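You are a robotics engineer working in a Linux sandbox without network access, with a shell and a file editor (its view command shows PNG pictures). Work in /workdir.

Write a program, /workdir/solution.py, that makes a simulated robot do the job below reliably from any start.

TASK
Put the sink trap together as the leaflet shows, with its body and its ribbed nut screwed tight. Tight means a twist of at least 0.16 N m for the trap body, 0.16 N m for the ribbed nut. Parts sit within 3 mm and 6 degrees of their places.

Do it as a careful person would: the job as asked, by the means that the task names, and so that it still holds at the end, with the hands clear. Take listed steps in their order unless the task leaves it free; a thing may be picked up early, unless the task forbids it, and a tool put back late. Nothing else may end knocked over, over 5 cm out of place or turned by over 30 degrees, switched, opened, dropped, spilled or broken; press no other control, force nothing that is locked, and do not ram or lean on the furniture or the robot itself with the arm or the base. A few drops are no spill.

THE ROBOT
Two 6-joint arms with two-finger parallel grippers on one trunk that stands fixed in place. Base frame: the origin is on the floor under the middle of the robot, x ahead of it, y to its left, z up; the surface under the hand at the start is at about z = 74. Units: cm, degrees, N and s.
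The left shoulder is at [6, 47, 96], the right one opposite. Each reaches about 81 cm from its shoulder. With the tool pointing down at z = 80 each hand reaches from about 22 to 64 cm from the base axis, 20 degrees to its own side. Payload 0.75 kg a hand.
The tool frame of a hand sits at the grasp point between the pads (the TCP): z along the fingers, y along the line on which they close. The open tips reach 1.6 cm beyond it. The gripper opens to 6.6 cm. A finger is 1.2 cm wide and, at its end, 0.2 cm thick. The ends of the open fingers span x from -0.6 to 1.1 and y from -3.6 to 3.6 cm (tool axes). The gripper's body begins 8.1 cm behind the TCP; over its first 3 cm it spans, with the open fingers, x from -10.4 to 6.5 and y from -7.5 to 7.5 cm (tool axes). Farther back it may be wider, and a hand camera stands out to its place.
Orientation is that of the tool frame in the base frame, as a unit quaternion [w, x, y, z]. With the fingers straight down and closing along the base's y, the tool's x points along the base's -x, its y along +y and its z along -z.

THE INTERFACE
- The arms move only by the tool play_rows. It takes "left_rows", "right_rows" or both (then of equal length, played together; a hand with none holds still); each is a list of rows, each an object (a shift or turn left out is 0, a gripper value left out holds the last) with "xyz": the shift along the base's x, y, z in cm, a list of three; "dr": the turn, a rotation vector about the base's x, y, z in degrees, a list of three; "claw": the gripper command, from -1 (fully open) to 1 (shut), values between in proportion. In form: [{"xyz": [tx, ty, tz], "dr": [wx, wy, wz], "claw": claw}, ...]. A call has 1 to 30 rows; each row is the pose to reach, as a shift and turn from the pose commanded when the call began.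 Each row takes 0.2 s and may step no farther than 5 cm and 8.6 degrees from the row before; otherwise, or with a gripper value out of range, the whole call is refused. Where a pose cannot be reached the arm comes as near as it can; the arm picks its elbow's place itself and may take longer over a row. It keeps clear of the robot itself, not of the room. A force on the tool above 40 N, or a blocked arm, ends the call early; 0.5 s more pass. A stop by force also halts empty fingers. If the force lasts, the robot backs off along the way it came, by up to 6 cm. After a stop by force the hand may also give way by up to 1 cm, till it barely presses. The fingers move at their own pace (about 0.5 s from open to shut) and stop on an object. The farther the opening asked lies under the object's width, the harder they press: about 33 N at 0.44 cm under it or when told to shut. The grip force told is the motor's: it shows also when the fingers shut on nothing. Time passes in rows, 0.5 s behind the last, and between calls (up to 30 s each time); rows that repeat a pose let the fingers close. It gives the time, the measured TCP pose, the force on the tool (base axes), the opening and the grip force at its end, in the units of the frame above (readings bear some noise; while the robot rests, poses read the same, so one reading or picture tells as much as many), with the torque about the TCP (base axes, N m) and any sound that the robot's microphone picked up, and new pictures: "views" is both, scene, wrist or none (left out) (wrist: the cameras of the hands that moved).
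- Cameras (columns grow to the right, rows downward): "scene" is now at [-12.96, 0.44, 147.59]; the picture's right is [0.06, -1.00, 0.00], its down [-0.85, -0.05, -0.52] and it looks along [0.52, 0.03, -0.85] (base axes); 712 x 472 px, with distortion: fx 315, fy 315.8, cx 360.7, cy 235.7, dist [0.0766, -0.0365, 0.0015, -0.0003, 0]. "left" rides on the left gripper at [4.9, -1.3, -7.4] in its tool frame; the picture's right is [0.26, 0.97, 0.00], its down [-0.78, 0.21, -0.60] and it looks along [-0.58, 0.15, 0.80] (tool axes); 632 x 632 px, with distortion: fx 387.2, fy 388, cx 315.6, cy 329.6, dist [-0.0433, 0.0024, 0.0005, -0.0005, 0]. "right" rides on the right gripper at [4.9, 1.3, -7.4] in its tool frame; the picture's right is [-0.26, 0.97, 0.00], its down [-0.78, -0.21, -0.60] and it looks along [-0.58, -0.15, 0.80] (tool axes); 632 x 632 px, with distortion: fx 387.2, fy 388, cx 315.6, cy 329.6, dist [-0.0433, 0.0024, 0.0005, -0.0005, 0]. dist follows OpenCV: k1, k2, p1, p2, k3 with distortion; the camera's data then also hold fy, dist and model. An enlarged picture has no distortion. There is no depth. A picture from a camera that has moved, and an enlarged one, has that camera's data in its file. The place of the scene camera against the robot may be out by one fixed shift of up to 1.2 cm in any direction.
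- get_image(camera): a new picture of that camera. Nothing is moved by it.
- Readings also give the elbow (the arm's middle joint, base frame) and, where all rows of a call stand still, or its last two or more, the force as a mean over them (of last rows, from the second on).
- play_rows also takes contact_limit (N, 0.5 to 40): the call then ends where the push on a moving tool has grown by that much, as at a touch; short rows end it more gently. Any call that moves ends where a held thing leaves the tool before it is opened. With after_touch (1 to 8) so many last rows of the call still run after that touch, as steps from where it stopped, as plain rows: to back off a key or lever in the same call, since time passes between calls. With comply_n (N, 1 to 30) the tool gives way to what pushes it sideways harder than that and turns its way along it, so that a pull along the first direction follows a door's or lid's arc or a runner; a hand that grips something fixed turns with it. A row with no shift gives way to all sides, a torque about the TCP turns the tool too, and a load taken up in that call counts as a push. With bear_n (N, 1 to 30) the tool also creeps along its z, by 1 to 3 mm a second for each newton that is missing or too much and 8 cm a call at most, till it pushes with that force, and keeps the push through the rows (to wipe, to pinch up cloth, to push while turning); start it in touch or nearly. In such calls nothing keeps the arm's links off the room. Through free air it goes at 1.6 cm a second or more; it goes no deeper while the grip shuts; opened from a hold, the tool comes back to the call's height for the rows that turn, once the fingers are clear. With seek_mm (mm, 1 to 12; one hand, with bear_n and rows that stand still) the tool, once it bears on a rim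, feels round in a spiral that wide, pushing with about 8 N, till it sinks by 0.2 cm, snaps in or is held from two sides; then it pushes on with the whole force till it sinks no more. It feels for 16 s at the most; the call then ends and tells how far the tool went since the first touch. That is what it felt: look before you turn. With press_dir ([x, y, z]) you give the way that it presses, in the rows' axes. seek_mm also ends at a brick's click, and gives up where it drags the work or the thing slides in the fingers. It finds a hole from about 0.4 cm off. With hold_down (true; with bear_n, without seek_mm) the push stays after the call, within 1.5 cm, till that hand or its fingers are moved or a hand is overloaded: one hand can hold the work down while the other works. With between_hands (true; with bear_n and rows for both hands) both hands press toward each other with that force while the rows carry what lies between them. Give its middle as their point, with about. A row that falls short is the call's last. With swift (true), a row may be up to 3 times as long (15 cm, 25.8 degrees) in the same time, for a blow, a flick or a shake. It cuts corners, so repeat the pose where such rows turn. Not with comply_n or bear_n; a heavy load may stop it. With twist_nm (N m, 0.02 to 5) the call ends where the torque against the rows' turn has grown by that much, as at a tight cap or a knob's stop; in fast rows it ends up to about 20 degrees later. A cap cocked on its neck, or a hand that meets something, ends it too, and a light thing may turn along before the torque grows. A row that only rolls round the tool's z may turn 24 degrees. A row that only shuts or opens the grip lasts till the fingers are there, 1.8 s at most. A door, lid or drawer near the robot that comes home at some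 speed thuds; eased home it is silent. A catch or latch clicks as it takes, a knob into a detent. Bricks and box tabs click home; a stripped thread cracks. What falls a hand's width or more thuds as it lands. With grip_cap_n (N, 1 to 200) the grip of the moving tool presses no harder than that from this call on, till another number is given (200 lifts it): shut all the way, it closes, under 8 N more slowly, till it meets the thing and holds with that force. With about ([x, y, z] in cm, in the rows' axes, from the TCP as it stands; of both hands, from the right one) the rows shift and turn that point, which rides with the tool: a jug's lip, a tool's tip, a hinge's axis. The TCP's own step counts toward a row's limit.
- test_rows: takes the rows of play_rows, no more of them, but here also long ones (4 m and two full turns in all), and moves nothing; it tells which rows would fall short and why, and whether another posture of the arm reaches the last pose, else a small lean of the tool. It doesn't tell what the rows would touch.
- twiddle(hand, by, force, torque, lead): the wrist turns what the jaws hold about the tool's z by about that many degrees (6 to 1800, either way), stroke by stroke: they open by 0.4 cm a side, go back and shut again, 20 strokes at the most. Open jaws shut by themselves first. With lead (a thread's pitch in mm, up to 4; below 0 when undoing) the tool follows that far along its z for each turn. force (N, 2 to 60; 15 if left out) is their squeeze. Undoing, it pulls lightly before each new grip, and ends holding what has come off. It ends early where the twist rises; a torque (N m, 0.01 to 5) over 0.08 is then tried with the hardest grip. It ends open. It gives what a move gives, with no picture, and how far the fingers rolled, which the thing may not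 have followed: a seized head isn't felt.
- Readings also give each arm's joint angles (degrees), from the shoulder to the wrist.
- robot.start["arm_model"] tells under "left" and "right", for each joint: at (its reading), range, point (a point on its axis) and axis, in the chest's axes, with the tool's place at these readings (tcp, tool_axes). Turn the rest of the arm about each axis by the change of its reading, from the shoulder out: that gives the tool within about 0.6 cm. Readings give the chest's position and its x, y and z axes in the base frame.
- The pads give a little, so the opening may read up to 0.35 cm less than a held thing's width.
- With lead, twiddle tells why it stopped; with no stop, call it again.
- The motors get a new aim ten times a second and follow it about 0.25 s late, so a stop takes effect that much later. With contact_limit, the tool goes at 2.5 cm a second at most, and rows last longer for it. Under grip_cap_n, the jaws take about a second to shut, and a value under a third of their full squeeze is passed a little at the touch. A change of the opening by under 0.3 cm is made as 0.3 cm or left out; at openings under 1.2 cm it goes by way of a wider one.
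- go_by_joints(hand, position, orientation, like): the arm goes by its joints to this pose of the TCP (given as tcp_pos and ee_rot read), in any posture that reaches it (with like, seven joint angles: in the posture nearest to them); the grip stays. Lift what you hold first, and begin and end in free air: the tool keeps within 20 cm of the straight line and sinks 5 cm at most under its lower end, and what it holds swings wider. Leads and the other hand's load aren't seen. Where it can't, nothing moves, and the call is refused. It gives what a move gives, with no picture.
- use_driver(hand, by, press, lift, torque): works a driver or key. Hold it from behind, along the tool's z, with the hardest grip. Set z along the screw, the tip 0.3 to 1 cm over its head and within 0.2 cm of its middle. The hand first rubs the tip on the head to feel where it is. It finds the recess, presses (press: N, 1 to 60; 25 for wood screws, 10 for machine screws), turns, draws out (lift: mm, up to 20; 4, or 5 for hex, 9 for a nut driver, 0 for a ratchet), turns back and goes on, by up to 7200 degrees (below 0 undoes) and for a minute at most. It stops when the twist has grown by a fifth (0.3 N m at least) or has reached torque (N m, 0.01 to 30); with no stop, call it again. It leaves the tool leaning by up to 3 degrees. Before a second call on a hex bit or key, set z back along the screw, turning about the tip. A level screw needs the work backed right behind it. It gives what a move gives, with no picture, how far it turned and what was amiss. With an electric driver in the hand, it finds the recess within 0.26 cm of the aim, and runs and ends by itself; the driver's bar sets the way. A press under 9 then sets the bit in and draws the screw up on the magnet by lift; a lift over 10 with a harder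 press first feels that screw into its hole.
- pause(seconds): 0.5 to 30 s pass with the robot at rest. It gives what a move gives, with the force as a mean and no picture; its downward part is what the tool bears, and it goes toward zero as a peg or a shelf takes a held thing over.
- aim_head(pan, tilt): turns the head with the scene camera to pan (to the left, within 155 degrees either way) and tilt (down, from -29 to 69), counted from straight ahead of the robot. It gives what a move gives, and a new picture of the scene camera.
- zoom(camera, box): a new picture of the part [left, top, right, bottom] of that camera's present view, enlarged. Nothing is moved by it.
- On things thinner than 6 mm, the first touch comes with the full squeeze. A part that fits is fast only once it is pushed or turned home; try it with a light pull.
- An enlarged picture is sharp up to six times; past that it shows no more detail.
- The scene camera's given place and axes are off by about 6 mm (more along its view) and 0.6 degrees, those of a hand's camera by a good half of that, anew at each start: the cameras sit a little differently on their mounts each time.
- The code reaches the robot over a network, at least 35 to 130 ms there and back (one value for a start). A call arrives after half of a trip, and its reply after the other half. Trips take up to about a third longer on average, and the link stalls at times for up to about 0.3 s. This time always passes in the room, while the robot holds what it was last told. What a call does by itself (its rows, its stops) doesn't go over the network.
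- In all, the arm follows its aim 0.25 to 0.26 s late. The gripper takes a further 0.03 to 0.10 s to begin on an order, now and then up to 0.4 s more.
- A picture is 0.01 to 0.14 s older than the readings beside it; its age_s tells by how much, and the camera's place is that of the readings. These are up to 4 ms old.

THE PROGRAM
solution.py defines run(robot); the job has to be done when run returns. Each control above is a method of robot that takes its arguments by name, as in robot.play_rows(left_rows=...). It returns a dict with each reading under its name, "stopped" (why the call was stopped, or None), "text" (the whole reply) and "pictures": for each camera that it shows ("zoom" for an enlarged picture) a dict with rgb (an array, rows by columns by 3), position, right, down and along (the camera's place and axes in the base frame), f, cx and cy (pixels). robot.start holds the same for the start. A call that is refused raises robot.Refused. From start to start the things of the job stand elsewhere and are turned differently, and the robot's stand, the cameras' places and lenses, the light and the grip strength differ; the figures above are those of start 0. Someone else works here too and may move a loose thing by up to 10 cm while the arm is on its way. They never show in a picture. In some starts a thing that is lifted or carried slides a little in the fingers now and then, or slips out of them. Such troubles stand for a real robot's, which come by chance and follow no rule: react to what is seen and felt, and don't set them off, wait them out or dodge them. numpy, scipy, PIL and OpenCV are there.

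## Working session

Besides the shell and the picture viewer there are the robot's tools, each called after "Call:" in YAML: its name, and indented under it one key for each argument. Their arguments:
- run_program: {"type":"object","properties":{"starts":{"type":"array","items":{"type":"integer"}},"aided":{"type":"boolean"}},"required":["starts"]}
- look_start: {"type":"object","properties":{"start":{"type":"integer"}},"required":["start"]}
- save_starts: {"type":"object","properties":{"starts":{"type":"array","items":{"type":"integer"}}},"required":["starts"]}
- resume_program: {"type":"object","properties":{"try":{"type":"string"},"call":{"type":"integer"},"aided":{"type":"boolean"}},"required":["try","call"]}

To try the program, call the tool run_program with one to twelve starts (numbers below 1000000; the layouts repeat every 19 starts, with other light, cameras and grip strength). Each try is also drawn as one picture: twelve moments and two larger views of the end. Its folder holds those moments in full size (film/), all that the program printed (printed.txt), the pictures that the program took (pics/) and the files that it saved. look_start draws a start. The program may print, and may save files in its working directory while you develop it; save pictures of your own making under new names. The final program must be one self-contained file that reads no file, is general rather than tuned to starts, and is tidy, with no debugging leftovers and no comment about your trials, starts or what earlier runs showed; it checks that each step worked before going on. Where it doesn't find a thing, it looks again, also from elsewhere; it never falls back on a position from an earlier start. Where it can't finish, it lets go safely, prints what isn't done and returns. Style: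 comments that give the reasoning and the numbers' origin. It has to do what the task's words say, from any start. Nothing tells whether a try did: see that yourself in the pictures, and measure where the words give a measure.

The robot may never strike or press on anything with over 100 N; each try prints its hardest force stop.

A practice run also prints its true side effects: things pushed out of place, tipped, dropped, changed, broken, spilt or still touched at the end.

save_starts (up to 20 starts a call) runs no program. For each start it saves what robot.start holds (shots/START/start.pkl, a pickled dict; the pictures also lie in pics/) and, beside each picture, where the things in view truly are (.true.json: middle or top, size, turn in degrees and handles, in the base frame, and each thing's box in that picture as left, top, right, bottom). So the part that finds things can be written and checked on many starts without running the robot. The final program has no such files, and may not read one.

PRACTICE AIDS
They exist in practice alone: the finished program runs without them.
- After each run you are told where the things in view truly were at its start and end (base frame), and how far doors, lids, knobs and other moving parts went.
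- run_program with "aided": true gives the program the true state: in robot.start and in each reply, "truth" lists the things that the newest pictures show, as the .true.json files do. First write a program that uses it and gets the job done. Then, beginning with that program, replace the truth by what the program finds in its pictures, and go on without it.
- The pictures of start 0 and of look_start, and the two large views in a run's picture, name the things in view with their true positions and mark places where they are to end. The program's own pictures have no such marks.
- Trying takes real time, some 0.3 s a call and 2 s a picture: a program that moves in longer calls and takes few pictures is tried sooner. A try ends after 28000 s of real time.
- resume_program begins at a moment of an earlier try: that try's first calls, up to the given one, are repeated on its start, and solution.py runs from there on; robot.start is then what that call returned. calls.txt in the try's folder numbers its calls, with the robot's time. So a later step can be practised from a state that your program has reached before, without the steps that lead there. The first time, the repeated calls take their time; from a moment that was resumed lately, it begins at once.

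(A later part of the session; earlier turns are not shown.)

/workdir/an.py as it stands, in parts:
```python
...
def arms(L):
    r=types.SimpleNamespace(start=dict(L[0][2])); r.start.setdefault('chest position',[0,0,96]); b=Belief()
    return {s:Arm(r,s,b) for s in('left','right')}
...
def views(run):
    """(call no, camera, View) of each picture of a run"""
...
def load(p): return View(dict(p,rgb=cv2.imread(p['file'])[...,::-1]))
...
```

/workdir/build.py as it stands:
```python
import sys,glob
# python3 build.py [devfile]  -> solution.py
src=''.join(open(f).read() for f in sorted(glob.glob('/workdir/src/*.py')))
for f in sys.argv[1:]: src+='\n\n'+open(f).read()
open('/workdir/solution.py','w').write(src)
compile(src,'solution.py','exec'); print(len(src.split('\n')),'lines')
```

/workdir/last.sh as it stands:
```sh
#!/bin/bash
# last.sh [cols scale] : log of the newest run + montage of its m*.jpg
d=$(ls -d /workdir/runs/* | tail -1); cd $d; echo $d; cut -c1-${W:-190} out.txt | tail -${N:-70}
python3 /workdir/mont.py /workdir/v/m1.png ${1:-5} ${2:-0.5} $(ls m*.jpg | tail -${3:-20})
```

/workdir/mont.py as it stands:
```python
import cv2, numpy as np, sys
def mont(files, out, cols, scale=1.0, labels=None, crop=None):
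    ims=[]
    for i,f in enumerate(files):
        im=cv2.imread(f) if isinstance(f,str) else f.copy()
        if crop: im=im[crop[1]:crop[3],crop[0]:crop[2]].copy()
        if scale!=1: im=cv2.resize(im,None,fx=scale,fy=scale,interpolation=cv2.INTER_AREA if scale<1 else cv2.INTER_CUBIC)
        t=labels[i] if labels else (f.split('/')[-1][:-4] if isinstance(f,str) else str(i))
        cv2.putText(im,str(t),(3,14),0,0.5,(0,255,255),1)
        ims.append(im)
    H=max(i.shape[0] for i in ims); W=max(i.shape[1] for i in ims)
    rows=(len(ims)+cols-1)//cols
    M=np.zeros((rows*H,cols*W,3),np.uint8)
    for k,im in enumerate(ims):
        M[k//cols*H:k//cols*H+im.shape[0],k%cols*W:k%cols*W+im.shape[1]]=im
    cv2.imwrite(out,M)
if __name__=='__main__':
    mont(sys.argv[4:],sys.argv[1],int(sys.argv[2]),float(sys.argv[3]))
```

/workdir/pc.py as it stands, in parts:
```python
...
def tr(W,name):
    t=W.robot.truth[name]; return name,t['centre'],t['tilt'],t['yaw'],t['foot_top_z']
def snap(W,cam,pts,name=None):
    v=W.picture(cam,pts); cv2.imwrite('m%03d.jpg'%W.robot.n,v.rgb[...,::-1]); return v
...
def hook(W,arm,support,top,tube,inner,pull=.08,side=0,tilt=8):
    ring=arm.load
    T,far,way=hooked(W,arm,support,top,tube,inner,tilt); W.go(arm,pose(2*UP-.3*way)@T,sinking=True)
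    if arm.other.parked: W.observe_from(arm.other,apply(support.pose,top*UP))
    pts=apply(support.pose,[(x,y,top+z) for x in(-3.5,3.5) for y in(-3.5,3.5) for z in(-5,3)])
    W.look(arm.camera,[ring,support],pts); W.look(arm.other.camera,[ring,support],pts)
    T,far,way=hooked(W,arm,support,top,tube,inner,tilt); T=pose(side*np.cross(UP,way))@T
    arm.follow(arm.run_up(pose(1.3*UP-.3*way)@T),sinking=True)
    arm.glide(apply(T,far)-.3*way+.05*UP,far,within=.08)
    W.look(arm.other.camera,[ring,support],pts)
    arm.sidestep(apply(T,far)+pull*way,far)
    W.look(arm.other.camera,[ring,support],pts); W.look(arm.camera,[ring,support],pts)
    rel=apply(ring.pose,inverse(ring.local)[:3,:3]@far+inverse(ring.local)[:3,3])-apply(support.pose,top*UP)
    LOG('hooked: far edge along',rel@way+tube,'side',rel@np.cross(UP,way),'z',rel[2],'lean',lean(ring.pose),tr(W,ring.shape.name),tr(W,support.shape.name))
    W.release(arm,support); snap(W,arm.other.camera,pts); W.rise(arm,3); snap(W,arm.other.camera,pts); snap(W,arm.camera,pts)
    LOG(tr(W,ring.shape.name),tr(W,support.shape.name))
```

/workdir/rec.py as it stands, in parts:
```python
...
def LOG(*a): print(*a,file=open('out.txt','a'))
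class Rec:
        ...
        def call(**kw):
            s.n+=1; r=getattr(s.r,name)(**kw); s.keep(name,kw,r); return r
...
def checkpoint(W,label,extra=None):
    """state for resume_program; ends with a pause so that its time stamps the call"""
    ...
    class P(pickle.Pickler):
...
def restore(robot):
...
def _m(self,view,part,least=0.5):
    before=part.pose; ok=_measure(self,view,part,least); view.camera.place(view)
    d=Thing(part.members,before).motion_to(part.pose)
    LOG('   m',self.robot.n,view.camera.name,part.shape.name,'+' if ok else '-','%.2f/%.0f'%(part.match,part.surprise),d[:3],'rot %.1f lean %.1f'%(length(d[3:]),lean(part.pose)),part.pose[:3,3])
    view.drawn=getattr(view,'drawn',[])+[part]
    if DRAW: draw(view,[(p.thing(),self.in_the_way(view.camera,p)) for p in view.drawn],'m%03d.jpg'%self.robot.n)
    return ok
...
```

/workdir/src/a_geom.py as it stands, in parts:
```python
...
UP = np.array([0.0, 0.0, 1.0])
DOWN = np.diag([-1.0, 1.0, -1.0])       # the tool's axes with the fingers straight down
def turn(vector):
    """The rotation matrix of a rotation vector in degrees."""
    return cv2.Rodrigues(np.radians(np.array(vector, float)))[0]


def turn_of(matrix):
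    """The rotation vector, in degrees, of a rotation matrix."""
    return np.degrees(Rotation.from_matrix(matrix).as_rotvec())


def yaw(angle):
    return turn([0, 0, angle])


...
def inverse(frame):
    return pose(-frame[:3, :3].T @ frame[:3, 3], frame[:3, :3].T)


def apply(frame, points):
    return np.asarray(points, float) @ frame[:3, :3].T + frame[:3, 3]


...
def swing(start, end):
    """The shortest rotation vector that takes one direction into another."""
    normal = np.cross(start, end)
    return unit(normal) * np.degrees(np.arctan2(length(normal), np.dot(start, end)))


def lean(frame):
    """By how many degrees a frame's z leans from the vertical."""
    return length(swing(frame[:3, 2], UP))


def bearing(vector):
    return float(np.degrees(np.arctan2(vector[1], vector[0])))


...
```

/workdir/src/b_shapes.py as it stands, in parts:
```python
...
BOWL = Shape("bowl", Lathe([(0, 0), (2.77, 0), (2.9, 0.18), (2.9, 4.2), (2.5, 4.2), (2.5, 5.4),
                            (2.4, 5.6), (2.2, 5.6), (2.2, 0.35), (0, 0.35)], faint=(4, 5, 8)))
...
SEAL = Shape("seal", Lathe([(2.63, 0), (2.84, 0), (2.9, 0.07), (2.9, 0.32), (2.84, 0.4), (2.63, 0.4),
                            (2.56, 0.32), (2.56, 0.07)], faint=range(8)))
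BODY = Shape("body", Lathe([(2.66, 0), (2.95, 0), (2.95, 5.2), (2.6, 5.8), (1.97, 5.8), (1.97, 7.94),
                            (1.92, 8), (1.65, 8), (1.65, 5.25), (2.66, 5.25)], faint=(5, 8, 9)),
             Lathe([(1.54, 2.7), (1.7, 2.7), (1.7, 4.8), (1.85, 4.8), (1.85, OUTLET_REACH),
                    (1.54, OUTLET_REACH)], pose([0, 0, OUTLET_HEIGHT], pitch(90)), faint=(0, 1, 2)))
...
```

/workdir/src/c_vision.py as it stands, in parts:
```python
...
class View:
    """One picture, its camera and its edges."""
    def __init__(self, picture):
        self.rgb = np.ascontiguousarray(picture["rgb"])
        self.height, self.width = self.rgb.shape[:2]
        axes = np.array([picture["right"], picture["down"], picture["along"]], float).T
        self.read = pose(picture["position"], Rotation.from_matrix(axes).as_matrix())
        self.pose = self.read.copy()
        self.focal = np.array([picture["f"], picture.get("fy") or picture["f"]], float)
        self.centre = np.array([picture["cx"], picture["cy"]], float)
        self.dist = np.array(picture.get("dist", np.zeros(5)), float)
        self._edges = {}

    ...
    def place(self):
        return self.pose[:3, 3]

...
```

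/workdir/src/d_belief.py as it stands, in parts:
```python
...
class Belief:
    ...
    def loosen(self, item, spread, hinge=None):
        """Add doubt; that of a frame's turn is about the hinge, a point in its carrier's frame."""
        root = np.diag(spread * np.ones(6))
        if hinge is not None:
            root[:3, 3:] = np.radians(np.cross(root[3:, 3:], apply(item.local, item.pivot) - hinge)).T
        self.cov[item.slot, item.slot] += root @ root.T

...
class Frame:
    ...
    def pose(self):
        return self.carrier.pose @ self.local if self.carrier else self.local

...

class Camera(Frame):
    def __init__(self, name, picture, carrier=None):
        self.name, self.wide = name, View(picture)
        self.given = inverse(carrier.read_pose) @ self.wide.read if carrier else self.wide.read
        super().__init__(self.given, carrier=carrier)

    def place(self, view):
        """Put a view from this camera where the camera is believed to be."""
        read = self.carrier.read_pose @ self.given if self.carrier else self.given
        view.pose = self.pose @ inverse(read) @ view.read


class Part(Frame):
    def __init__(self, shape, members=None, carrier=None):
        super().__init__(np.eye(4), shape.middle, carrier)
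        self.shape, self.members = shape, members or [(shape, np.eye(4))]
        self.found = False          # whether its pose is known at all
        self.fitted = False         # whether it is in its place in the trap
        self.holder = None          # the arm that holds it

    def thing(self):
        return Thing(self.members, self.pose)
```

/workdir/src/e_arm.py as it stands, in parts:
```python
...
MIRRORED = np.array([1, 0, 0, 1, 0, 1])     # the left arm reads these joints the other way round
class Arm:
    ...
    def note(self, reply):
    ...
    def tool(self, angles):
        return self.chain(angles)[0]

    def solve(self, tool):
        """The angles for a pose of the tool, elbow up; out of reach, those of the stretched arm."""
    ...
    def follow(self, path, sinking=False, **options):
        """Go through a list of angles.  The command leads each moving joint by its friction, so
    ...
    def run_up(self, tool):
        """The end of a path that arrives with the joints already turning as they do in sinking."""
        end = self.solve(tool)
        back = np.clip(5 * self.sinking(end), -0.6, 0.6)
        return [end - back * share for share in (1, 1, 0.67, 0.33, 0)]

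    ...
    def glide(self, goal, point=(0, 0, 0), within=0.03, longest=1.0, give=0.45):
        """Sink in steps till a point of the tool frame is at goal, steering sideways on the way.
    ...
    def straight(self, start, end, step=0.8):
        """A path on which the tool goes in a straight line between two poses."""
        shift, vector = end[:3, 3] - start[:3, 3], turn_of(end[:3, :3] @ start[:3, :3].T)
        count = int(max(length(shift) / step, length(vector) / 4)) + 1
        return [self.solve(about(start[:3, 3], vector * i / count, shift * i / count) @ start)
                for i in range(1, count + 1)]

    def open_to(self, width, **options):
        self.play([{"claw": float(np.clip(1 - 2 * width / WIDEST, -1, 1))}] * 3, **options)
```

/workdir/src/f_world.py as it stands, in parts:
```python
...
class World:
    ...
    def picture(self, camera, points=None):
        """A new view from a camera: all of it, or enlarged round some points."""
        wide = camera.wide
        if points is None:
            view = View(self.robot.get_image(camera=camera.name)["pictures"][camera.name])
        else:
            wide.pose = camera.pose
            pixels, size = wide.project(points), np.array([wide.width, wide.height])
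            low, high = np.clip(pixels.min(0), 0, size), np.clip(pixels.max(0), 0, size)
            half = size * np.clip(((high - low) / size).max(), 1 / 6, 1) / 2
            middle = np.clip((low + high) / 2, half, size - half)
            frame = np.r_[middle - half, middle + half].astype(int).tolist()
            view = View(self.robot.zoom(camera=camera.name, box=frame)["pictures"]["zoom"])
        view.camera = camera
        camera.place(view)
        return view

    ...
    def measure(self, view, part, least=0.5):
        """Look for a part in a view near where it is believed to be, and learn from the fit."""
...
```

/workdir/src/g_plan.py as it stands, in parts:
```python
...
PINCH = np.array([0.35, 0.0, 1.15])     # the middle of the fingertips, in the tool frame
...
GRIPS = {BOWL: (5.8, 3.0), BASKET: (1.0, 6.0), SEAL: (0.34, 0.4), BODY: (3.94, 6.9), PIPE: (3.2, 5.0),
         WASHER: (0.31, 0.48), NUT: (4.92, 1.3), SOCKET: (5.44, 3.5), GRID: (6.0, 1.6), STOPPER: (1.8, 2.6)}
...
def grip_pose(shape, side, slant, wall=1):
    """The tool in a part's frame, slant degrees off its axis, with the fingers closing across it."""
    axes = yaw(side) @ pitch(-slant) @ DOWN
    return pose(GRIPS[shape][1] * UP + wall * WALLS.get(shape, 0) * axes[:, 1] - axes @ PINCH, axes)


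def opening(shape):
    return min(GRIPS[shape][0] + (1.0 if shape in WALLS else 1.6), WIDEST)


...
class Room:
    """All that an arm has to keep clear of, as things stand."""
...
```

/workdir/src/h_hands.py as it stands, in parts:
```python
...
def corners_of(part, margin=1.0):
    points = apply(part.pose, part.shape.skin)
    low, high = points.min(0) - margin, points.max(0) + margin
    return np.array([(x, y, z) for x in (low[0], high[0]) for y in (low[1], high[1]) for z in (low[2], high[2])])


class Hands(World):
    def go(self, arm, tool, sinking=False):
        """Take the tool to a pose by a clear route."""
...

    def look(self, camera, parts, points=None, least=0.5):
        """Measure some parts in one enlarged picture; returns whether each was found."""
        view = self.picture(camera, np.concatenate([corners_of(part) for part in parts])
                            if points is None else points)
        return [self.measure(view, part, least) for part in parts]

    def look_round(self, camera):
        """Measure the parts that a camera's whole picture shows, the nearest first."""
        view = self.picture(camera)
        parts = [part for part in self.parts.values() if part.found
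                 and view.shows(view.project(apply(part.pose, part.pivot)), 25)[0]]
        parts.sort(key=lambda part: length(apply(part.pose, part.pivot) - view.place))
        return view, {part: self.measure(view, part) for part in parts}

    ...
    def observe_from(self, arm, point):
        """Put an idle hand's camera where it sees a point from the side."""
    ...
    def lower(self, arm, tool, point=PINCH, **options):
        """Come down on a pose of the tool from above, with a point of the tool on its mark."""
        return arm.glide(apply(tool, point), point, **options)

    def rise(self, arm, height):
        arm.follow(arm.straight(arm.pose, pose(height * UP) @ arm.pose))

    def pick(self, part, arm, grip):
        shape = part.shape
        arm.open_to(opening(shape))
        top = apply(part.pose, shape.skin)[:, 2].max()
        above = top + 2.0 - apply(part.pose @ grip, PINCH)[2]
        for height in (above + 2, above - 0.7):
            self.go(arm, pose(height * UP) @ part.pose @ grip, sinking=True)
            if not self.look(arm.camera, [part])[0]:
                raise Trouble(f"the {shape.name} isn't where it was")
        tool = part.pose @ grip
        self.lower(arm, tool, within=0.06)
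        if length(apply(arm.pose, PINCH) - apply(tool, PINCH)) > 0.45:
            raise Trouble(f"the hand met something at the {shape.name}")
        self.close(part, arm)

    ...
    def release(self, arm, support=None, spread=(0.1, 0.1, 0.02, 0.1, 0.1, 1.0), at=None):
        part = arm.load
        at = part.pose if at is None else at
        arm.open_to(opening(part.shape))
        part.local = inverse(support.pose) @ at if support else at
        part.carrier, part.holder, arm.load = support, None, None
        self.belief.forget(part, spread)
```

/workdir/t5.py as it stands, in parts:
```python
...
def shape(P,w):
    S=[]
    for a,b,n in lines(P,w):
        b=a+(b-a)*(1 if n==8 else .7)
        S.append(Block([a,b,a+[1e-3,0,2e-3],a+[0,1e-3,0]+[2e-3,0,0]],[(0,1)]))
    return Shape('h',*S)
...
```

View /workdir/v/m1.png

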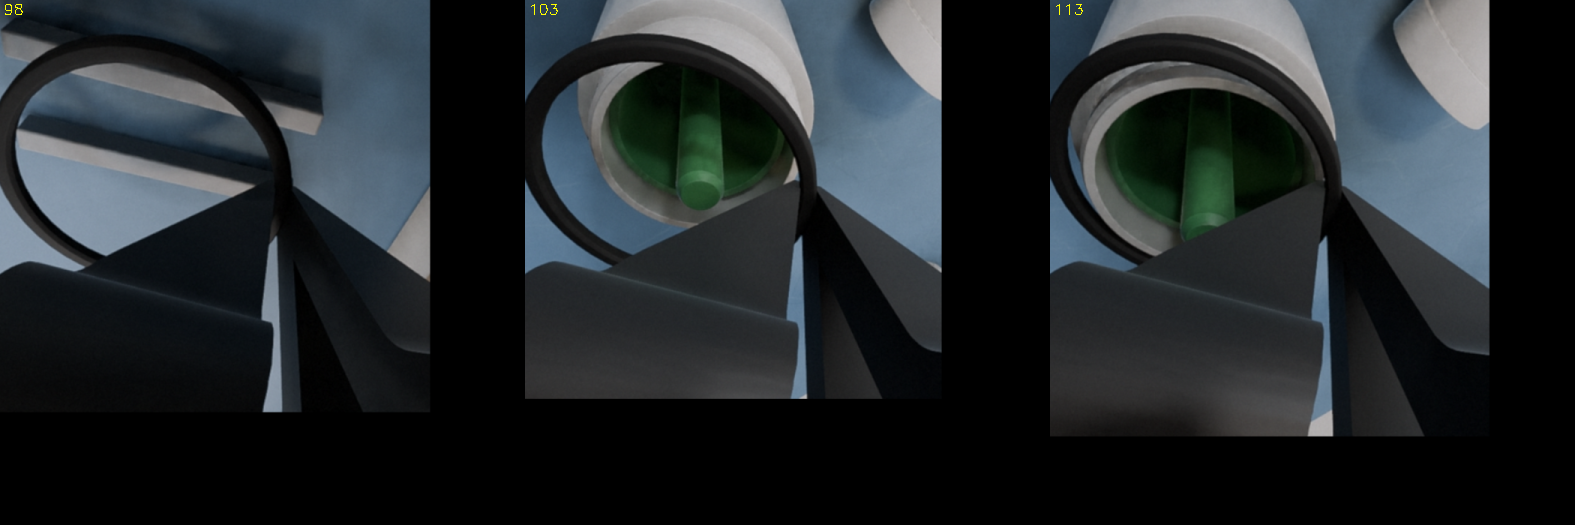

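```bash
cd /workdir; python3 - <<'E'
from an import *
for run in('019','022'):
  L=pickle.load(open(glob.glob(f'runs/{run}*/log.pkl')[0],'rb')); A=arms(L)
  for i,c,p,last in views(run):
    if c in A:
        a=A[c]; a.note(last); v=load(p); g=inverse(a.read_pose)@v.read
        if not hasattr(a,'g'): a.g=g
        print(i,c,g[:3,3],turn_of(g[:3,:3]@a.g[:3,:3].T),p.get('age_s'),a.read_pose[:3,3]-last[c+'_tcp_pos'],last[c+'_joint angles'])
E
```

```text
0 right [ 4.93  1.35 -7.42] [0. 0. 0.] 0.024 [ 0. -0.  0.] [18.6, 8.2, 0.0, 86.5, 0.1, 86.0, 18.6]
0 left [ 5.03 -1.32 -7.36] [0. 0. 0.] 0.053 [-0.  0.  0.] [54.3, 28.4, 0.0, 65.7, 0.0, 86.7, 54.1]
6 left [ 4.95 -1.39 -7.42] [0.1  0.05 0.  ] 0.022 [0. 0. 0.] [49.0, 5.3, 0.0, 108.1, -3.9, 53.1, 15.6]
8 left [ 4.93 -1.4  -7.44] [ 0.12  0.07 -0.03] 0.03 [ 0. -0.  0.] [56.2, 21.1, 0.0, 92.6, 0.0, 37.0, 1.5]
10 left [ 5.03 -1.3  -7.42] [-0.02 -0.04  0.06] 0.029 [ 0. -0.  0.] [40.2, 10.7, 0.0, 102.5, -7.7, 63.1, 65.1]
13 right [ 4.87  1.36 -7.44] [-0.   -0.05  0.03] 0.04 [ 0. -0.  0.] [40.7, -3.6, 0.0, 117.9, -1.8, 51.3, 6.2]
15 right [ 4.84  1.35 -7.41] [ 0.04 -0.06  0.08] 0.02 [0. 0. 0.] [49.2, 10.5, 0.0, 108.1, 9.5, 31.0, -9.0]
17 right [ 4.92  1.31 -7.42] [0.04 0.01 0.04] 0.021 [ 0. -0. -0.] [29.8, 3.4, 0.0, 112.8, -2.0, 59.3, 53.7]
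22 right [ 4.87  1.37 -7.43] [ 0.02 -0.05  0.07] 0.037 [ 0.  0. -0.] [52.3, 34.2, 0.0, 85.2, -10.8, 38.5, 32.1]
24 right [ 4.86  1.38 -7.44] [ 0.01 -0.05  0.04] 0.049 [0. 0. 0.] [52.5, 35.9, 0.0, 85.4, -11.8, 36.0, 34.0]
33 right [ 4.87  1.36 -7.44] [ 0.01 -0.09  0.06] 0.051 [ 0. -0.  0.] [52.6, 38.4, 0.0, 85.8, -12.3, 34.1, 34.8]
35 right [ 4.85  1.37 -7.41] [ 0.03 -0.08  0.04] 0.019 [ 0. -0.  0.] [56.9, 33.4, 0.0, 95.5, 7.5, 25.5, -5.3]
44 right [ 4.83  1.35 -7.39] [-0.01 -0.11  0.12] 0.018 [-0. -0.  0.] [56.8, 30.0, 0.0, 94.6, 7.9, 31.1, -6.0]
51 left [ 4.73 -1.24 -7.35] [ 0.17 -0.11 -0.06] 0.042 [ 0.  0. -0.] [31.4, 30.4, 0.0, 90.1, 11.2, 84.6, -151.6]
53 left [ 4.75 -1.26 -7.32] [ 0.19 -0.14  0.  ] 0.031 [ 0. -0.  0.] [30.8, 31.5, 0.0, 91.1, 12.4, 79.5, -153.2]
61 left [ 4.72 -1.26 -7.35] [ 0.15 -0.1  -0.03] 0.025 [-0.  0. -0.] [31.1, 32.5, 0.0, 90.4, 12.1, 79.9, -152.8]
65 left [ 4.73 -1.35 -7.33] [ 0.18 -0.09 -0.08] 0.022 [-0. -0. -0.] [50.5, 49.1, 0.0, 50.2, 26.2, 85.5, -100.9]
66 right [ 4.8   1.35 -7.38] [ 0.05 -0.15  0.01] 0.023 [ 0. -0. -0.] [31.3, 20.3, 0.0, 118.0, 50.2, 41.8, -106.4]
78 right [ 4.79  1.33 -7.36] [ 0.05 -0.16  0.06] 0.033 [-0. -0.  0.] [31.3, 20.1, 0.0, 117.9, 50.2, 42.0, -106.4]
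81 right [ 4.79  1.33 -7.37] [ 0.07 -0.17  0.06] 0.044 [ 0. -0. -0.] [31.3, 20.1, 0.0, 117.8, 50.2, 42.0, -106.4]
82 left [ 4.71 -1.36 -7.36] [ 0.13 -0.1  -0.08] 0.025 [ 0. -0.  0.] [50.4, 49.6, 0.0, 52.9, 26.8, 82.3, -102.6]
89 left [ 4.97 -1.27 -7.45] [ 0.06 -0.    0.03] 0.026 [ 0. -0. -0.] [68.8, 24.0, 0.0, 110.9, -35.1, 44.8, 107.1]
91 left [ 5.   -1.29 -7.45] [0.08 0.02 0.02] 0.037 [ 0. -0. -0.] [68.6, 30.1, 0.0, 108.4, -37.0, 44.4, 111.6]
98 left [ 4.97 -1.25 -7.45] [0.06 0.02 0.04] 0.037 [ 0. -0.  0.] [68.5, 32.6, 0.0, 107.4, -38.2, 43.1, 112.6]
100 left [ 5.01 -1.27 -7.46] [ 0.03 -0.02  0.04] 0.029 [-0. -0.  0.] [68.5, 32.6, 0.0, 107.3, -37.7, 43.1, 112.0]
102 left [ 5.   -1.29 -7.47] [ 0.04 -0.02  0.  ] 0.044 [ 0. -0.  0.] [68.5, 32.6, 0.0, 107.2, -38.0, 42.9, 112.3]
104 left [ 4.99 -1.3  -7.46] [ 0.09 -0.02 -0.03] 0.038 [ 0. -0.  0.] [68.5, 30.0, 0.0, 107.2, -36.5, 44.7, 110.0]
106 left [ 5.   -1.26 -7.47] [0.04 0.03 0.04] 0.052 [ 0. -0.  0.] [68.6, 30.0, 0.0, 107.2, -36.4, 44.8, 110.1]
5 left [ 4.88 -1.1  -7.4 ] [0. 0. 0.] 0.052 [-0. -0. -0.] [63.0, 27.6, 0.0, 100.5, -7.0, 59.7, 156.2]
7 left [ 4.89 -1.13 -7.41] [ 0.07 -0.01  0.06] 0.039 [ 0. -0. -0.] [62.2, 32.5, 0.0, 98.9, -5.8, 57.3, 156.4]
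13 left [ 4.89 -1.12 -7.4 ] [0.03 0.01 0.03] 0.03 [ 0. -0.  0.] [62.3, 32.5, 0.0, 97.3, -5.7, 59.1, 156.1]
18 left [ 4.88 -1.45 -7.45] [ 0.13  0.09 -0.01] 0.046 [ 0. -0.  0.] [61.4, 41.3, 0.0, 71.3, -11.6, 57.7, 3.5]
19 right [ 4.83  1.37 -7.41] [0. 0. 0.] 0.023 [ 0. -0.  0.] [51.3, -2.9, 0.0, 136.4, 20.5, 28.6, -35.4]
24 right [ 4.83  1.39 -7.41] [-0.   -0.03 -0.  ] 0.02 [ 0. -0.  0.] [51.3, -3.0, 0.0, 136.3, 20.4, 28.6, -35.4]
27 right [ 4.85  1.36 -7.4 ] [-0.01 -0.02 -0.  ] 0.018 [ 0. -0.  0.] [51.3, -3.0, 0.0, 136.3, 20.4, 28.6, -35.4]
28 left [ 4.88 -1.41 -7.41] [0.16 0.09 0.01] 0.036 [ 0. -0. -0.] [61.3, 43.4, 0.0, 70.5, -12.7, 57.5, 5.5]
30 right [ 4.85  1.36 -7.39] [-0.02 -0.03 -0.04] 0.026 [ 0. -0.  0.] [51.3, -3.0, 0.0, 136.3, 20.4, 28.6, -35.3]
32 right [ 4.85  1.36 -7.4 ] [-0.02 -0.04  0.06] 0.04 [-0.  0.  0.] [51.3, -3.0, 0.0, 136.3, 20.4, 28.6, -35.3]
33 left [ 4.89 -1.43 -7.44] [ 0.15  0.13 -0.  ] 0.028 [ 0. -0.  0.] [61.3, 41.2, 0.0, 68.9, -12.0, 61.5, 4.4]
34 right [ 4.85  1.36 -7.4 ] [-0.02 -0.04  0.06] 0.026 [-0.  0.  0.] [51.3, -3.0, 0.0, 136.3, 20.4, 28.6, -35.3]
```

```bash
cd /workdir; cat > t9.py <<'E'
from an import *
np.set_printoptions(precision=3)
for run in('019','010_start19','010_start20'):
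  L=pickle.load(open(glob.glob(f'runs/{run}*/log.pkl')[0],'rb')); A=arms(L); V=views(run)
  for side,a in A.items():
    D=[]
    for i,c,p,last in V:
      if c==side:
        a.note(last); told=np.array(last[c+'_joint angles'])[[0,1,3,4,5,6]]*np.where(MIRRORED,-a.sign,1)
        w,x,y,z=last[c+'_ee_rot']; T=pose(last[c+'_tcp_pos'],Rotation.from_quat([x,y,z,w]).as_matrix())
        axes=np.array([p['right'],p['down'],p['along']]).T
        D.append((a.tool(told),T,pose(p['position'],Rotation.from_matrix(axes).as_matrix()),np.array(last['chest position'])))
    for nm,k,j in(('fk->cam',0,2),('tcp->cam',1,2),('fk->tcp',0,1)):
        M=np.concatenate([np.c_[d[k][:3,:3],np.eye(3)] for d in D]); y=np.concatenate([d[j][:3,3]-d[k][:3,3] for d in D])
        x=np.linalg.lstsq(M,y,rcond=None)[0]
        R0=D[0][k][:3,:3].T@D[0][j][:3,:3]; y2=np.concatenate([turn_of(d[j][:3,:3]@(d[k][:3,:3]@R0).T) for d in D]); x2=np.linalg.lstsq(M,y2,rcond=None)[0]
        print(run,side,nm,'tool',x[:3],'base',x[3:],'rms %.3f'%np.std(y-M@x),'| rot base',x2[3:],'rms %.3f'%np.std(y2-M@x2),len(D))
E
python3 t9.py; python3 - <<'E'
import pickle
s=pickle.load(open('/workdir/shots/0/start.pkl','rb')); print(s['arm_model']['left']); print(s['pictures']['left']['position'],s['pictures']['left']['along'])
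E
```

```text
019 left fk->cam tool [ 4.848 -1.29  -7.391] base [-0.153 -0.022  0.001] rms 0.027 | rot base [ 0.064  0.084 -0.12 ] rms 0.035 16
019 left tcp->cam tool [ 4.874 -1.287 -7.363] base [-0.14  -0.029  0.042] rms 0.017 | rot base [ 0.061  0.098 -0.126] rms 0.040 16
019 left fk->tcp tool [-0.027 -0.002 -0.02 ] base [-0.012  0.009 -0.028] rms 0.025 | rot base [ 0.003 -0.014  0.006] rms 0.047 16
019 right fk->cam tool [ 4.855  1.271 -7.426] base [-0.087  0.085 -0.016] rms 0.020 | rot base [ 0.061  0.122 -0.11 ] rms 0.033 12
019 right tcp->cam tool [ 4.858  1.288 -7.384] base [-0.054  0.048  0.039] rms 0.013 | rot base [ 0.098  0.092 -0.058] rms 0.037 12
019 right fk->tcp tool [-0.015 -0.023 -0.066] base [-0.038  0.04  -0.08 ] rms 0.023 | rot base [-0.037  0.03  -0.052] rms 0.051 12
010_start19 left fk->cam tool [ 4.853 -1.291 -7.405] base [-0.162 -0.026 -0.036] rms 0.019 | rot base [ 0.111  0.095 -0.031] rms 0.033 7
010_start19 left tcp->cam tool [ 4.879 -1.297 -7.374] base [-0.146 -0.032  0.022] rms 0.016 | rot base [ 0.077  0.102 -0.057] rms 0.030 7
010_start19 left fk->tcp tool [-0.032 -0.001 -0.033] base [-0.013  0.015 -0.056] rms 0.025 | rot base [ 0.034 -0.007  0.025] rms 0.045 7
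010_start19 right fk->cam tool [ 4.864  1.289 -7.404] base [-0.059  0.059 -0.006] rms 0.016 | rot base [ 0.039  0.106 -0.068] rms 0.038 7
010_start19 right tcp->cam tool [ 4.869  1.279 -7.446] base [-0.039  0.072 -0.021] rms 0.010 | rot base [ 0.087  0.118 -0.14 ] rms 0.046 7
010_start19 right fk->tcp tool [-0.009  0.013  0.048] base [-0.016 -0.021  0.024] rms 0.022 | rot base [-0.049 -0.012  0.073] rms 0.067 7
010_start20 left fk->cam tool [ 4.84  -1.296 -7.416] base [ 0.117 -0.011 -0.037] rms 0.015 | rot base [0.041 0.058 0.048] rms 0.035 7
010_start20 left tcp->cam tool [ 4.853 -1.28  -7.426] base [ 0.134 -0.03  -0.027] rms 0.016 | rot base [0.027 0.016 0.038] rms 0.029 7
010_start20 left fk->tcp tool [-0.02  -0.009 -0.006] base [-0.019  0.018 -0.024] rms 0.023 | rot base [0.014 0.042 0.011] rms 0.040 7
010_start20 right fk->cam tool [ 4.871  1.274 -7.373] base [ 0.027 -0.052  0.054] rms 0.017 | rot base [ 0.07   0.062 -0.009] rms 0.028 7
010_start20 right tcp->cam tool [ 4.866  1.267 -7.407] base [ 0.018 -0.048  0.015] rms 0.014 | rot base [ 0.014 -0.001 -0.07 ] rms 0.035 7
010_start20 right fk->tcp tool [-0.002 -0.002  0.045] base [-0.001  0.002  0.052] rms 0.023 | rot base [0.056 0.063 0.061] rms 0.048 7
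{'at': [53.49, 24.89, 0.0, 71.45, -0.05, 84.45, 53.39], 'range': [[-175.0, 175.0], [-104.0, 70.0], [0.0, 0.0], [2.0, 178.0], [-175.0, 175.0], [-105.0, 126.0], [-175.0, 175.0]], 'point': [[6.0, 47.0, -4.8], [6.0, 47.0, 0.0], [6.0, 47.0, 0.0], [16.73, 32.51, 24.71], [28.55, 16.53, 22.5], [34.47, 8.55, 21.4], [34.39, 8.67, 10.92]], 'axis': [[0.0, 0.0, -1.0], [0.8037, 0.595, 0.0], [0.0, 0.0, 0.0], [0.8037, 0.595, 0.0], [-0.5914, 0.7988, 0.1104], [0.8038, 0.5949, 0.0009], [0.0075, -0.0117, 0.9999]], 'slides': [False, False, False, False, False, False, False], 'tcp': [34.33, 8.78, 1.42], 'tool_axes': [[-1.0, 0.001, 0.0067], [0.0011, 0.9999, 0.0117], [-0.0067, 0.0117, -0.9999]]}
[ 29.45   7.24 104.85] [ 0.5708  0.1606 -0.8053]
```

```bash
cd /workdir
python3 - <<'E'
s=open('src/d_belief.py').read()
a=s.index('class Camera'); b=s.index('class Part')
s=s[:a]+'''class Camera(Frame):
    """The pose that comes with a picture is only the first guess: its error changes with the
    wrist's roll, while the joint angles and a learnt mount give the pose to 0.2 mm."""

    def __init__(self, name, picture, carrier=None):
        self.name, self.wide = name, View(picture)
        super().__init__(inverse(carrier.pose) @ self.wide.pose if carrier else self.wide.pose, carrier=carrier)


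'''+s[b:]
open('src/d_belief.py','w').write(s)
s=open('src/c_vision.py').read()
s=s.replace('''        self.read = pose(picture["position"], Rotation.from_matrix(axes).as_matrix())
        self.pose = self.read.copy()
''','''        self.pose = pose(picture["position"], Rotation.from_matrix(axes).as_matrix())
''')
open('src/c_vision.py','w').write(s)
s=open('src/f_world.py').read()
s=s.replace('''        view.camera = camera
        camera.place(view)
''','''        view.camera, view.pose = camera, camera.pose
''').replace("camera.place(view)","view.pose = camera.pose")
open('src/f_world.py','w').write(s)
s=open('rec.py').read()
s=s.replace("view.camera.place(view)","view.pose=view.camera.pose")
open('rec.py','w').write(s)
s=open('src/h_hands.py').read()
a=s.index('    def look(self'); b=s.index('    def look_round')
s=s[:a]+'''    def look(self, cameras, parts, points=None, least=0.5):
        """Measure some parts in an enlarged picture from each camera; returns those that were seen."""
        points = np.concatenate([corners_of(part) for part in parts]) if points is None else points
        views = [self.picture(camera, points) for camera in cameras]
        return {part for view in views for part in parts if self.measure(view, part, least)}

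'''+s[b:]
s=s.replace("if not self.look(arm.camera, [part])[0]:","if not self.look([arm.camera], [part]):")
open('src/h_hands.py','w').write(s)
s=open('pc.py').read()
s=s.replace("W.look(arm.camera,[ring,support],pts); W.look(arm.other.camera,[ring,support],pts)","W.look([arm.camera,arm.other.camera],[ring,support],pts)")
s=s.replace("W.look(arm.other.camera,[ring,support],pts); W.look(arm.camera,[ring,support],pts)","W.look([arm.camera,arm.other.camera],[ring,support],pts)")
s=s.replace("    W.look(arm.other.camera,[ring,support],pts)\n","")
s+='''
def plan_lying(W,part,target):
    best=(np.inf,); sh=part.shape; up=part.pose[2,:3]; s0=bearing(up)
    for arm in W.arms:
        room=Room(W,arm,[part]); room2=Room(W,arm,[p for p in W.parts.values() if p.fitted or p is part])
        for slant in (25,35,45,55,65,75,90):
          for sg in (1,-1):
            ch=[(abs(slant-45)/20+abs(d)/15,part.pose@grip_pose(sh,s0+d+(0 if sg<0 else 180),sg*slant),s0+d+(0 if sg<0 else 180)) for d in (0,-10,10,-20,20)]
            c1=room.best(ch,opening(sh))
            if c1[0]>=best[0]: continue
            c2=room2.best([(0,target@grip_pose(sh,s,sg*slant),s) for s in range(0,360,15)],opening(sh))
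            LOG(arm.side,sg*slant,c1[0],c2[0])
            if c1[0]+c2[0]<best[0]: best=(c1[0]+c2[0],arm,grip_pose(sh,c1[2],sg*slant),target@pose(axes=yaw(c2[2]-c1[2])),sg*slant,c1[2],c2[2])
    LOG('plan',part.shape.name,best[0],best[1].side,best[4:]); return best[1:4]
def aligned(part,support,want,z):
    """the part's pose on the support's axis at height z, keeping the planned spin"""
    A=turn(swing(want[:3,2],support.pose[:3,2]))@want[:3,:3]
    return pose(apply(support.pose,z*UP),A)
def insert(W,arm,support,top,seat,off=(0,0,0),hover=1.5,stop=None,give=.45):
    part=arm.load; T=lambda z: pose(off)@aligned(part,support,part.want,z)@inverse(part.local)
    W.go(arm,T(top+hover+.5),sinking=True)
    if arm.other.parked: W.observe_from(arm.other,apply(support.pose,top*UP))
    pts=np.r_[corners_of(part,.5),apply(support.pose,[(x,y,top-5) for x in(-3.3,3.3) for y in(-3.3,3.3)])]
    W.look([arm.camera,arm.other.camera],[part,support],pts)
    arm.follow(arm.run_up(T(top+hover)),sinking=True)
    pt=apply(part.local,[0,0,0]); arm.glide(apply(T(top+.25),pt),pt)
    W.look([arm.camera,arm.other.camera],[part,support],pts)
    rel=inverse(support.pose)@part.pose; LOG('before',part.pose[:3,3]-apply(support.pose,top*UP),'lean',lean(rel))
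    pt=apply(part.local,[0,0,0]); ok=arm.glide(apply(T(seat),pt),pt,give=give)
    W.look([arm.other.camera],[part,support],pts)
    rel=inverse(support.pose)@part.pose; LOG('after',ok,rel[:3,3],'lean',lean(rel),tr(W,part.shape.name),tr(W,support.shape.name),arm.force)
    return pts
'''
open('pc.py','w').write(s)
E
cat > p5.py <<'E'
def probe(robot):
    W,label,_=restore(robot); P=W.parts; part=P[BODY]; bowl=P[BOWL]
    if label=='seal':
        for a in W.arms: W.belief.loosen(a.camera,[.15]*3+[.15]*3); W.belief.loosen(a.offset,.2)
        W.belief.loosen(bowl,[.1,.1,0,0,0,0]); W.belief.loosen(P[SEAL],[.1,.1,.1,0,0,0])
        arm=W.arms[0]; arm.open_to(6.6); W.measure(W.picture(arm.camera),arm.fingers)
        arm,grip,part.want=plan_lying(W,part,bowl.pose@pose(5.2*UP))
        W.pick(part,arm,grip); LOG('width',arm.width); W.rise(arm,1.5); W.look([arm.camera],[part])
        checkpoint(W,'body held')
    arm=part.holder
    pts=insert(W,arm,bowl,5.6,4.6)
    checkpoint(W,'body on')
    W.release(arm,bowl,[.05,.05,.1,1,1,1]); snap(W,arm.other.camera,pts); LOG(tr(W,'body'))
    arm.follow(arm.straight(arm.pose,arm.pose@pose([0,0,-4]))); W.look([arm.camera,arm.other.camera],[part,bowl],pts); LOG(tr(W,'body'),part.local[:3,3])
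    checkpoint(W,'body loose')
E
python3 build.py rec.py pc.py p5.py; tail -3 runs/022_start19/calls.txt
```

```text
1331 lines
119 208.2 s zoom
120 212.7 s play_rows
121 213.7 s pause
```

Call:
resume_program:
  try: "runs/022_start19"
  call: 121
  aided: true

```text
start 19: the program ran to its end; ended at 276 s after 42 calls; force stops 0; side effects: none; picture: runs/023_start19/film.png
truly, at the start (base frame, cm): dirt basket middle [37.0, 23.5, 78.2], turned -110.0 degrees; trap seal middle [29.5, 11.5, 75.8], turned -90.0 degrees; inlet pipe middle [50.6, 2.9, 79.0], turned 33.0 degrees; pipe washer middle [29.5, -18.5, 75.9], turned -90.0 degrees; waste socket middle [49.8, -4.6, 76.8], turned 69.0 degrees; waste grid middle [39.1, -20.7, 75.7], turned 122.0 degrees; waste stopper middle [40.8, -41.9, 76.4], turned 60.0 degrees; trap body middle [37.2, 7.7, 77.4], turned -85.0 degrees; ribbed nut middle [48.6, -31.0, 75.9], turned 177.0 degrees; trap bowl middle [42.0, -3.5, 77.6], turned -90.0 degrees; prep board middle [38.0, -3.5, 74.8], turned -90.0 degrees; leaflet middle [67.9, 5.2, 87.3], turned -92.0 degrees
truly, at the end (base frame, cm): dirt basket middle [34.0, -1.1, 78.6], turned -76.0 degrees; trap seal middle [33.8, -1.1, 79.2], turned 125.0 degrees; inlet pipe middle [50.6, 2.9, 79.0], turned 33.0 degrees; pipe washer middle [29.5, -18.5, 75.9], turned -90.0 degrees; waste socket middle [49.8, -4.6, 76.8], turned 69.0 degrees; waste grid middle [39.1, -20.7, 75.7], turned 122.0 degrees; waste stopper middle [40.8, -41.9, 76.4], turned 60.0 degrees; trap body middle [34.7, -2.2, 84.3], turned -55.0 degrees; ribbed nut middle [48.6, -31.0, 75.9], turned 177.0 degrees; trap bowl middle [33.9, -1.1, 77.6], turned -58.0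 degrees; prep board middle [38.0, -3.5, 74.8], turned -90.0 degrees; leaflet middle [67.9, 5.2, 87.3], turned -92.0 degrees
```

```bash
cd /workdir; ./last.sh 4 0.6 12
```

```text
/workdir/runs/023_start19
   m 123 left finger + 0.88/1 [ 0.  0. -0.] rot 0.0 lean 166.2 [36.    0.1  84.91]
left -35 4.0901159293365525 0.18072514116891586
left -45 1.5183729706473632 0.6099366774860021
left -55 1.604091004517783 0.8871231070993756
left -65 1.6620950263687078 1.1906345255809576
left 75 1.8470763274266726 1.5710646645608308
left -75 1.8705577698165068 1.6532921110604946
plan body 2.1283096481333654 left (-45, 100.549625474297, 15)
   m 127 left body + 0.68/1 [ 0. -0.  0.] rot 0.2 lean 90.1 [40.98  9.47 77.75]
   m 129 left body + 0.64/4 [-0.  0. -0.] rot 0.2 lean 90.0 [40.98  9.48 77.74]
   glide 136 True -8,-6,-435(15|3) -5,-8,-350(13|3) 0,1,-248(9|3) 1,4,-145(0|3) 11,3,-75(1|3) 15,1,-45(0|4) 18,2,-18(0|4) END 3,2,1 slack 0.10
width 3.85
   m 139 left body + 0.53/0 [ 0.02 -0.    0.02] rot 0.4 lean 90.0 [40.95  9.64 79.34]
== checkpoint body held t 241.6 n 140
   m 146 left body + 0.57/1 [0.   0.01 0.01] rot 0.2 lean 1.0 [34.1  -1.01 82.06]
   m 146 left bowl + 0.65/5 [ 0.06  0.03 -0.  ] rot 0.0 lean 0.1 [34.04 -0.93 74.79]
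   m 146 right body + 0.72/5 [-0.02  0.01 -0.05] rot 0.3 lean 1.0 [33.96 -1.12 82.2 ]
   m 146 right bowl + 0.64/7 [0.   0.06 0.  ] rot 0.0 lean 0.0 [34.03 -0.85 74.79]
   glide 151 True -11,38,-114(0|2) -5,-9,-67(0|2) 2,-6,-38(1|2) 4,-0,-14(1|2) END 7,1,0 slack 0.09
   m 153 left body + 0.58/1 [-0.    0.01  0.  ] rot 0.0 lean 0.5 [33.98 -0.8  80.65]
   m 153 left bowl - 0.50/0 [0. 0. 0.] rot 0.0 lean 0.0 [34.03 -0.85 74.8 ]
   m 153 right body + 0.69/2 [-0.01  0.   -0.02] rot 0.1 lean 0.5 [33.97 -0.79 80.62]
   m 153 right bowl + 0.54/1 [0.01 0.   0.  ] rot 0.0 lean 0.0 [34.03 -0.84 74.8 ]
before [-0.07  0.05  0.22] lean 0.4456732716928119
   glide 155 False 8,1,-122(28|5) 8,3,-101(66|8) END -1,17,-99 slack 0.13
   m 156 right body + 0.68/18 [ 0.01  0.   -0.01] rot 0.1 lean 0.9 [33.94 -0.96 80.37]
   m 156 right bowl + 0.63/12 [ 0. -0.  0.] rot 0.0 lean 0.0 [34.02 -0.84 74.8 ]
after False [-0.13 -0.06  5.57] lean 0.8147986302326901 ('body', [34.7, -2.1, 84.3], 0, -55.0, [80.3, 88.4]) ('bowl', [33.9, -1.0, 77.6], 0, -58.0, [74.8, 80.4]) [-2.   3.5  7.9]
== checkpoint body on t 270.6 n 157
('body', [34.7, -2.2, 84.3], 0, -55.0, [80.3, 88.3])
   m 162 left body + 0.56/2 [-0.01  0.04  0.03] rot 1.1 lean 0.4 [33.95 -0.97 80.35]
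   m 162 left bowl + 0.77/13 [ 0.01  0.01 -0.  ] rot 0.0 lean 0.0 [34.03 -0.83 74.8 ]
   m 162 right body + 0.72/1 [-0.01  0.    0.04] rot 0.2 lean 0.6 [34.   -0.91 80.32]
   m 162 right bowl + 0.58/14 [-0. -0. -0.] rot 0.0 lean 0.0 [34.02 -0.84 74.8 ]
('body', [34.7, -2.2, 84.3], 0, -55.0, [80.3, 88.3]) [-0.05 -0.06  5.53]
== checkpoint body loose t 276.4 n 163
```

View /workdir/v/m1.png

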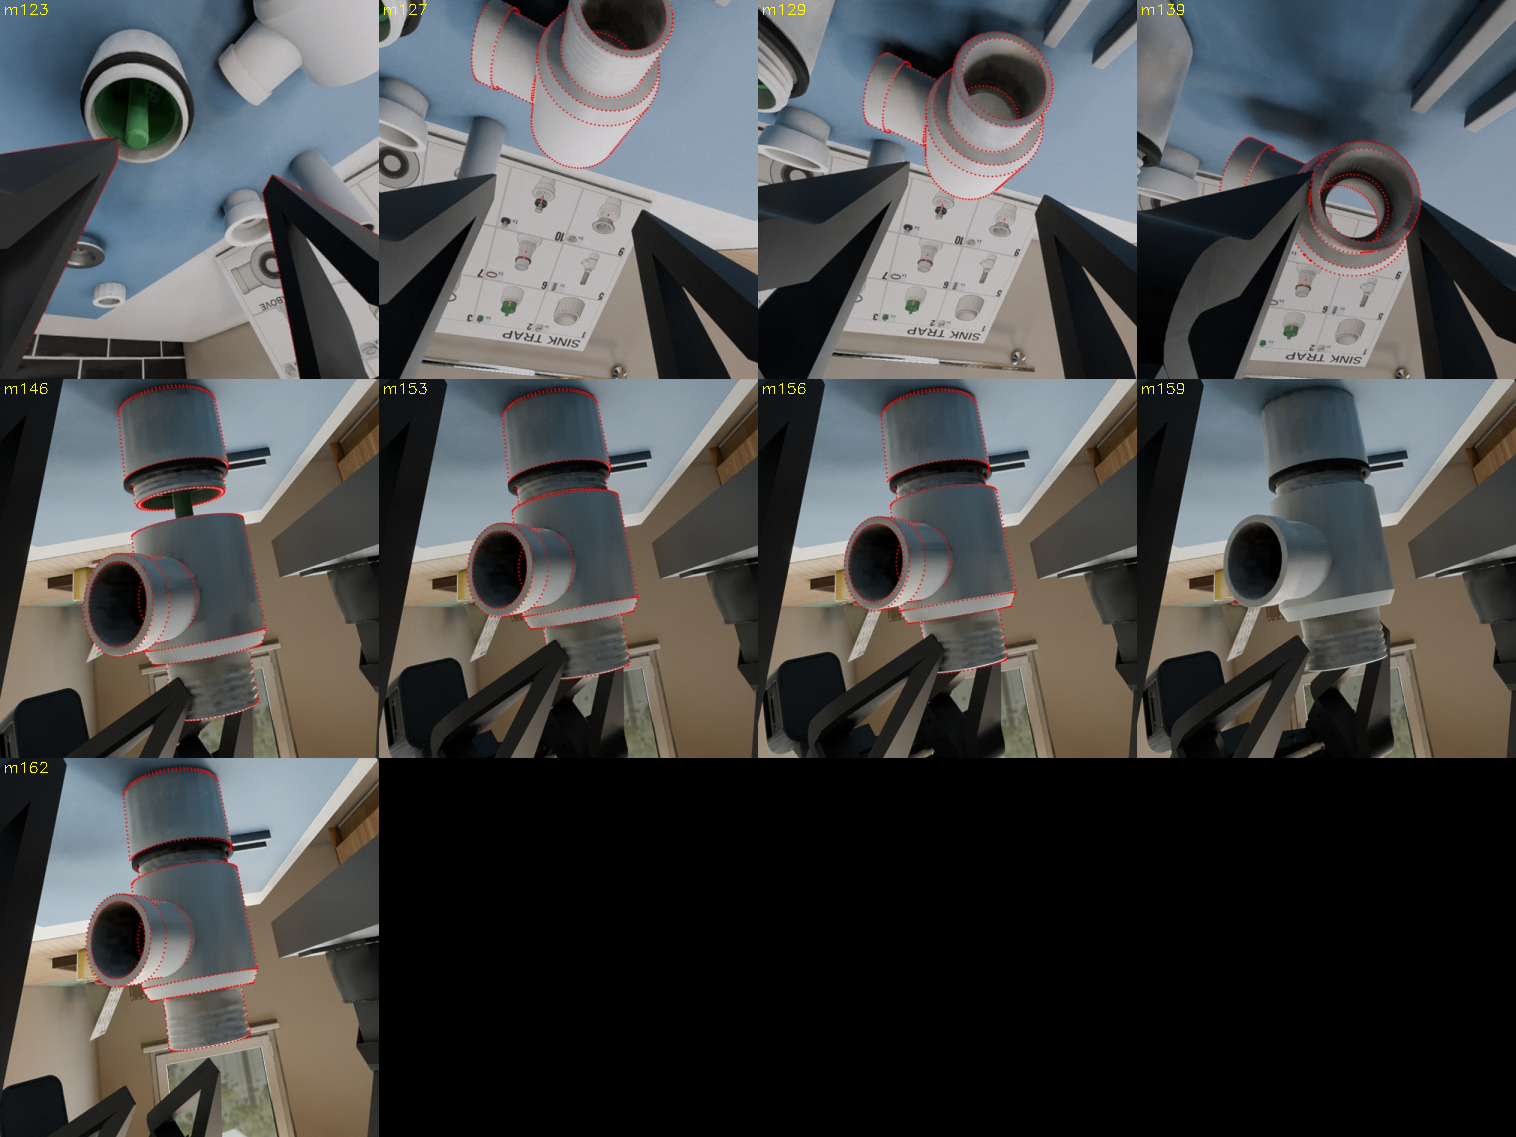

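```bash
cd /workdir; cat >> pc.py <<'E'
def over(W,arm,part,roll,h=None):
    """vertical tool on the part's axis with the roll joint at this angle"""
    A=turn(swing(UP,part.pose[:3,2]))@DOWN; p=apply(part.pose,(h or GRIPS[part.shape][1])*UP)
    T=pose(p-A@[0.1,0,PINCH[2]],A); q=arm.solve(T); A=A@yaw(roll-q[5])
    return pose(p-A@[0.1,0,PINCH[2]],A)
def st(W,arm,*names):
    snap(W,arm.other.camera,W.pts); LOG('  q',arm.read,'p',arm.pose[:3,3],'F',arm.force,'T',arm.torque,arm.width,arm.stopped,'\n     ',*[tr(W,n) for n in names])
E
cat > p6.py <<'E'
def probe(robot):
    W,label,_=restore(robot); P=W.parts; part=P[BODY]; bowl=P[BOWL]; arm=W.arms[0]
    W.pts=apply(bowl.pose,[(x,y,z) for x in(-4,4) for y in(-4,4) for z in(0,15)])
    if label=='body loose':
        W.belief.loosen(bowl,[.1,.1,0,0,0,0]); part.fitted=True
        W.go(arm,pose(3*UP)@over(W,arm,part,-100),sinking=True); W.look([arm.camera,arm.other.camera],[part,bowl],W.pts)
        T=over(W,arm,part,-100); arm.follow(arm.run_up(pose(1.5*UP)@T),sinking=True); W.lower(arm,T)
        st(W,arm,'body','bowl'); checkpoint(W,'at neck')
    for k in range(3):
        arm.call(robot.twiddle,hand='left',by=400,force=30,torque=.25,lead=3); LOG(arm.reply['text'][arm.reply['text'].find('head pan'):],{k:v for k,v in arm.reply.items() if 'left_' not in k and 'right_' not in k and k not in('text','truth')})
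        st(W,arm,'body','bowl')
E
python3 build.py rec.py pc.py p6.py
```

```text
1334 lines
```

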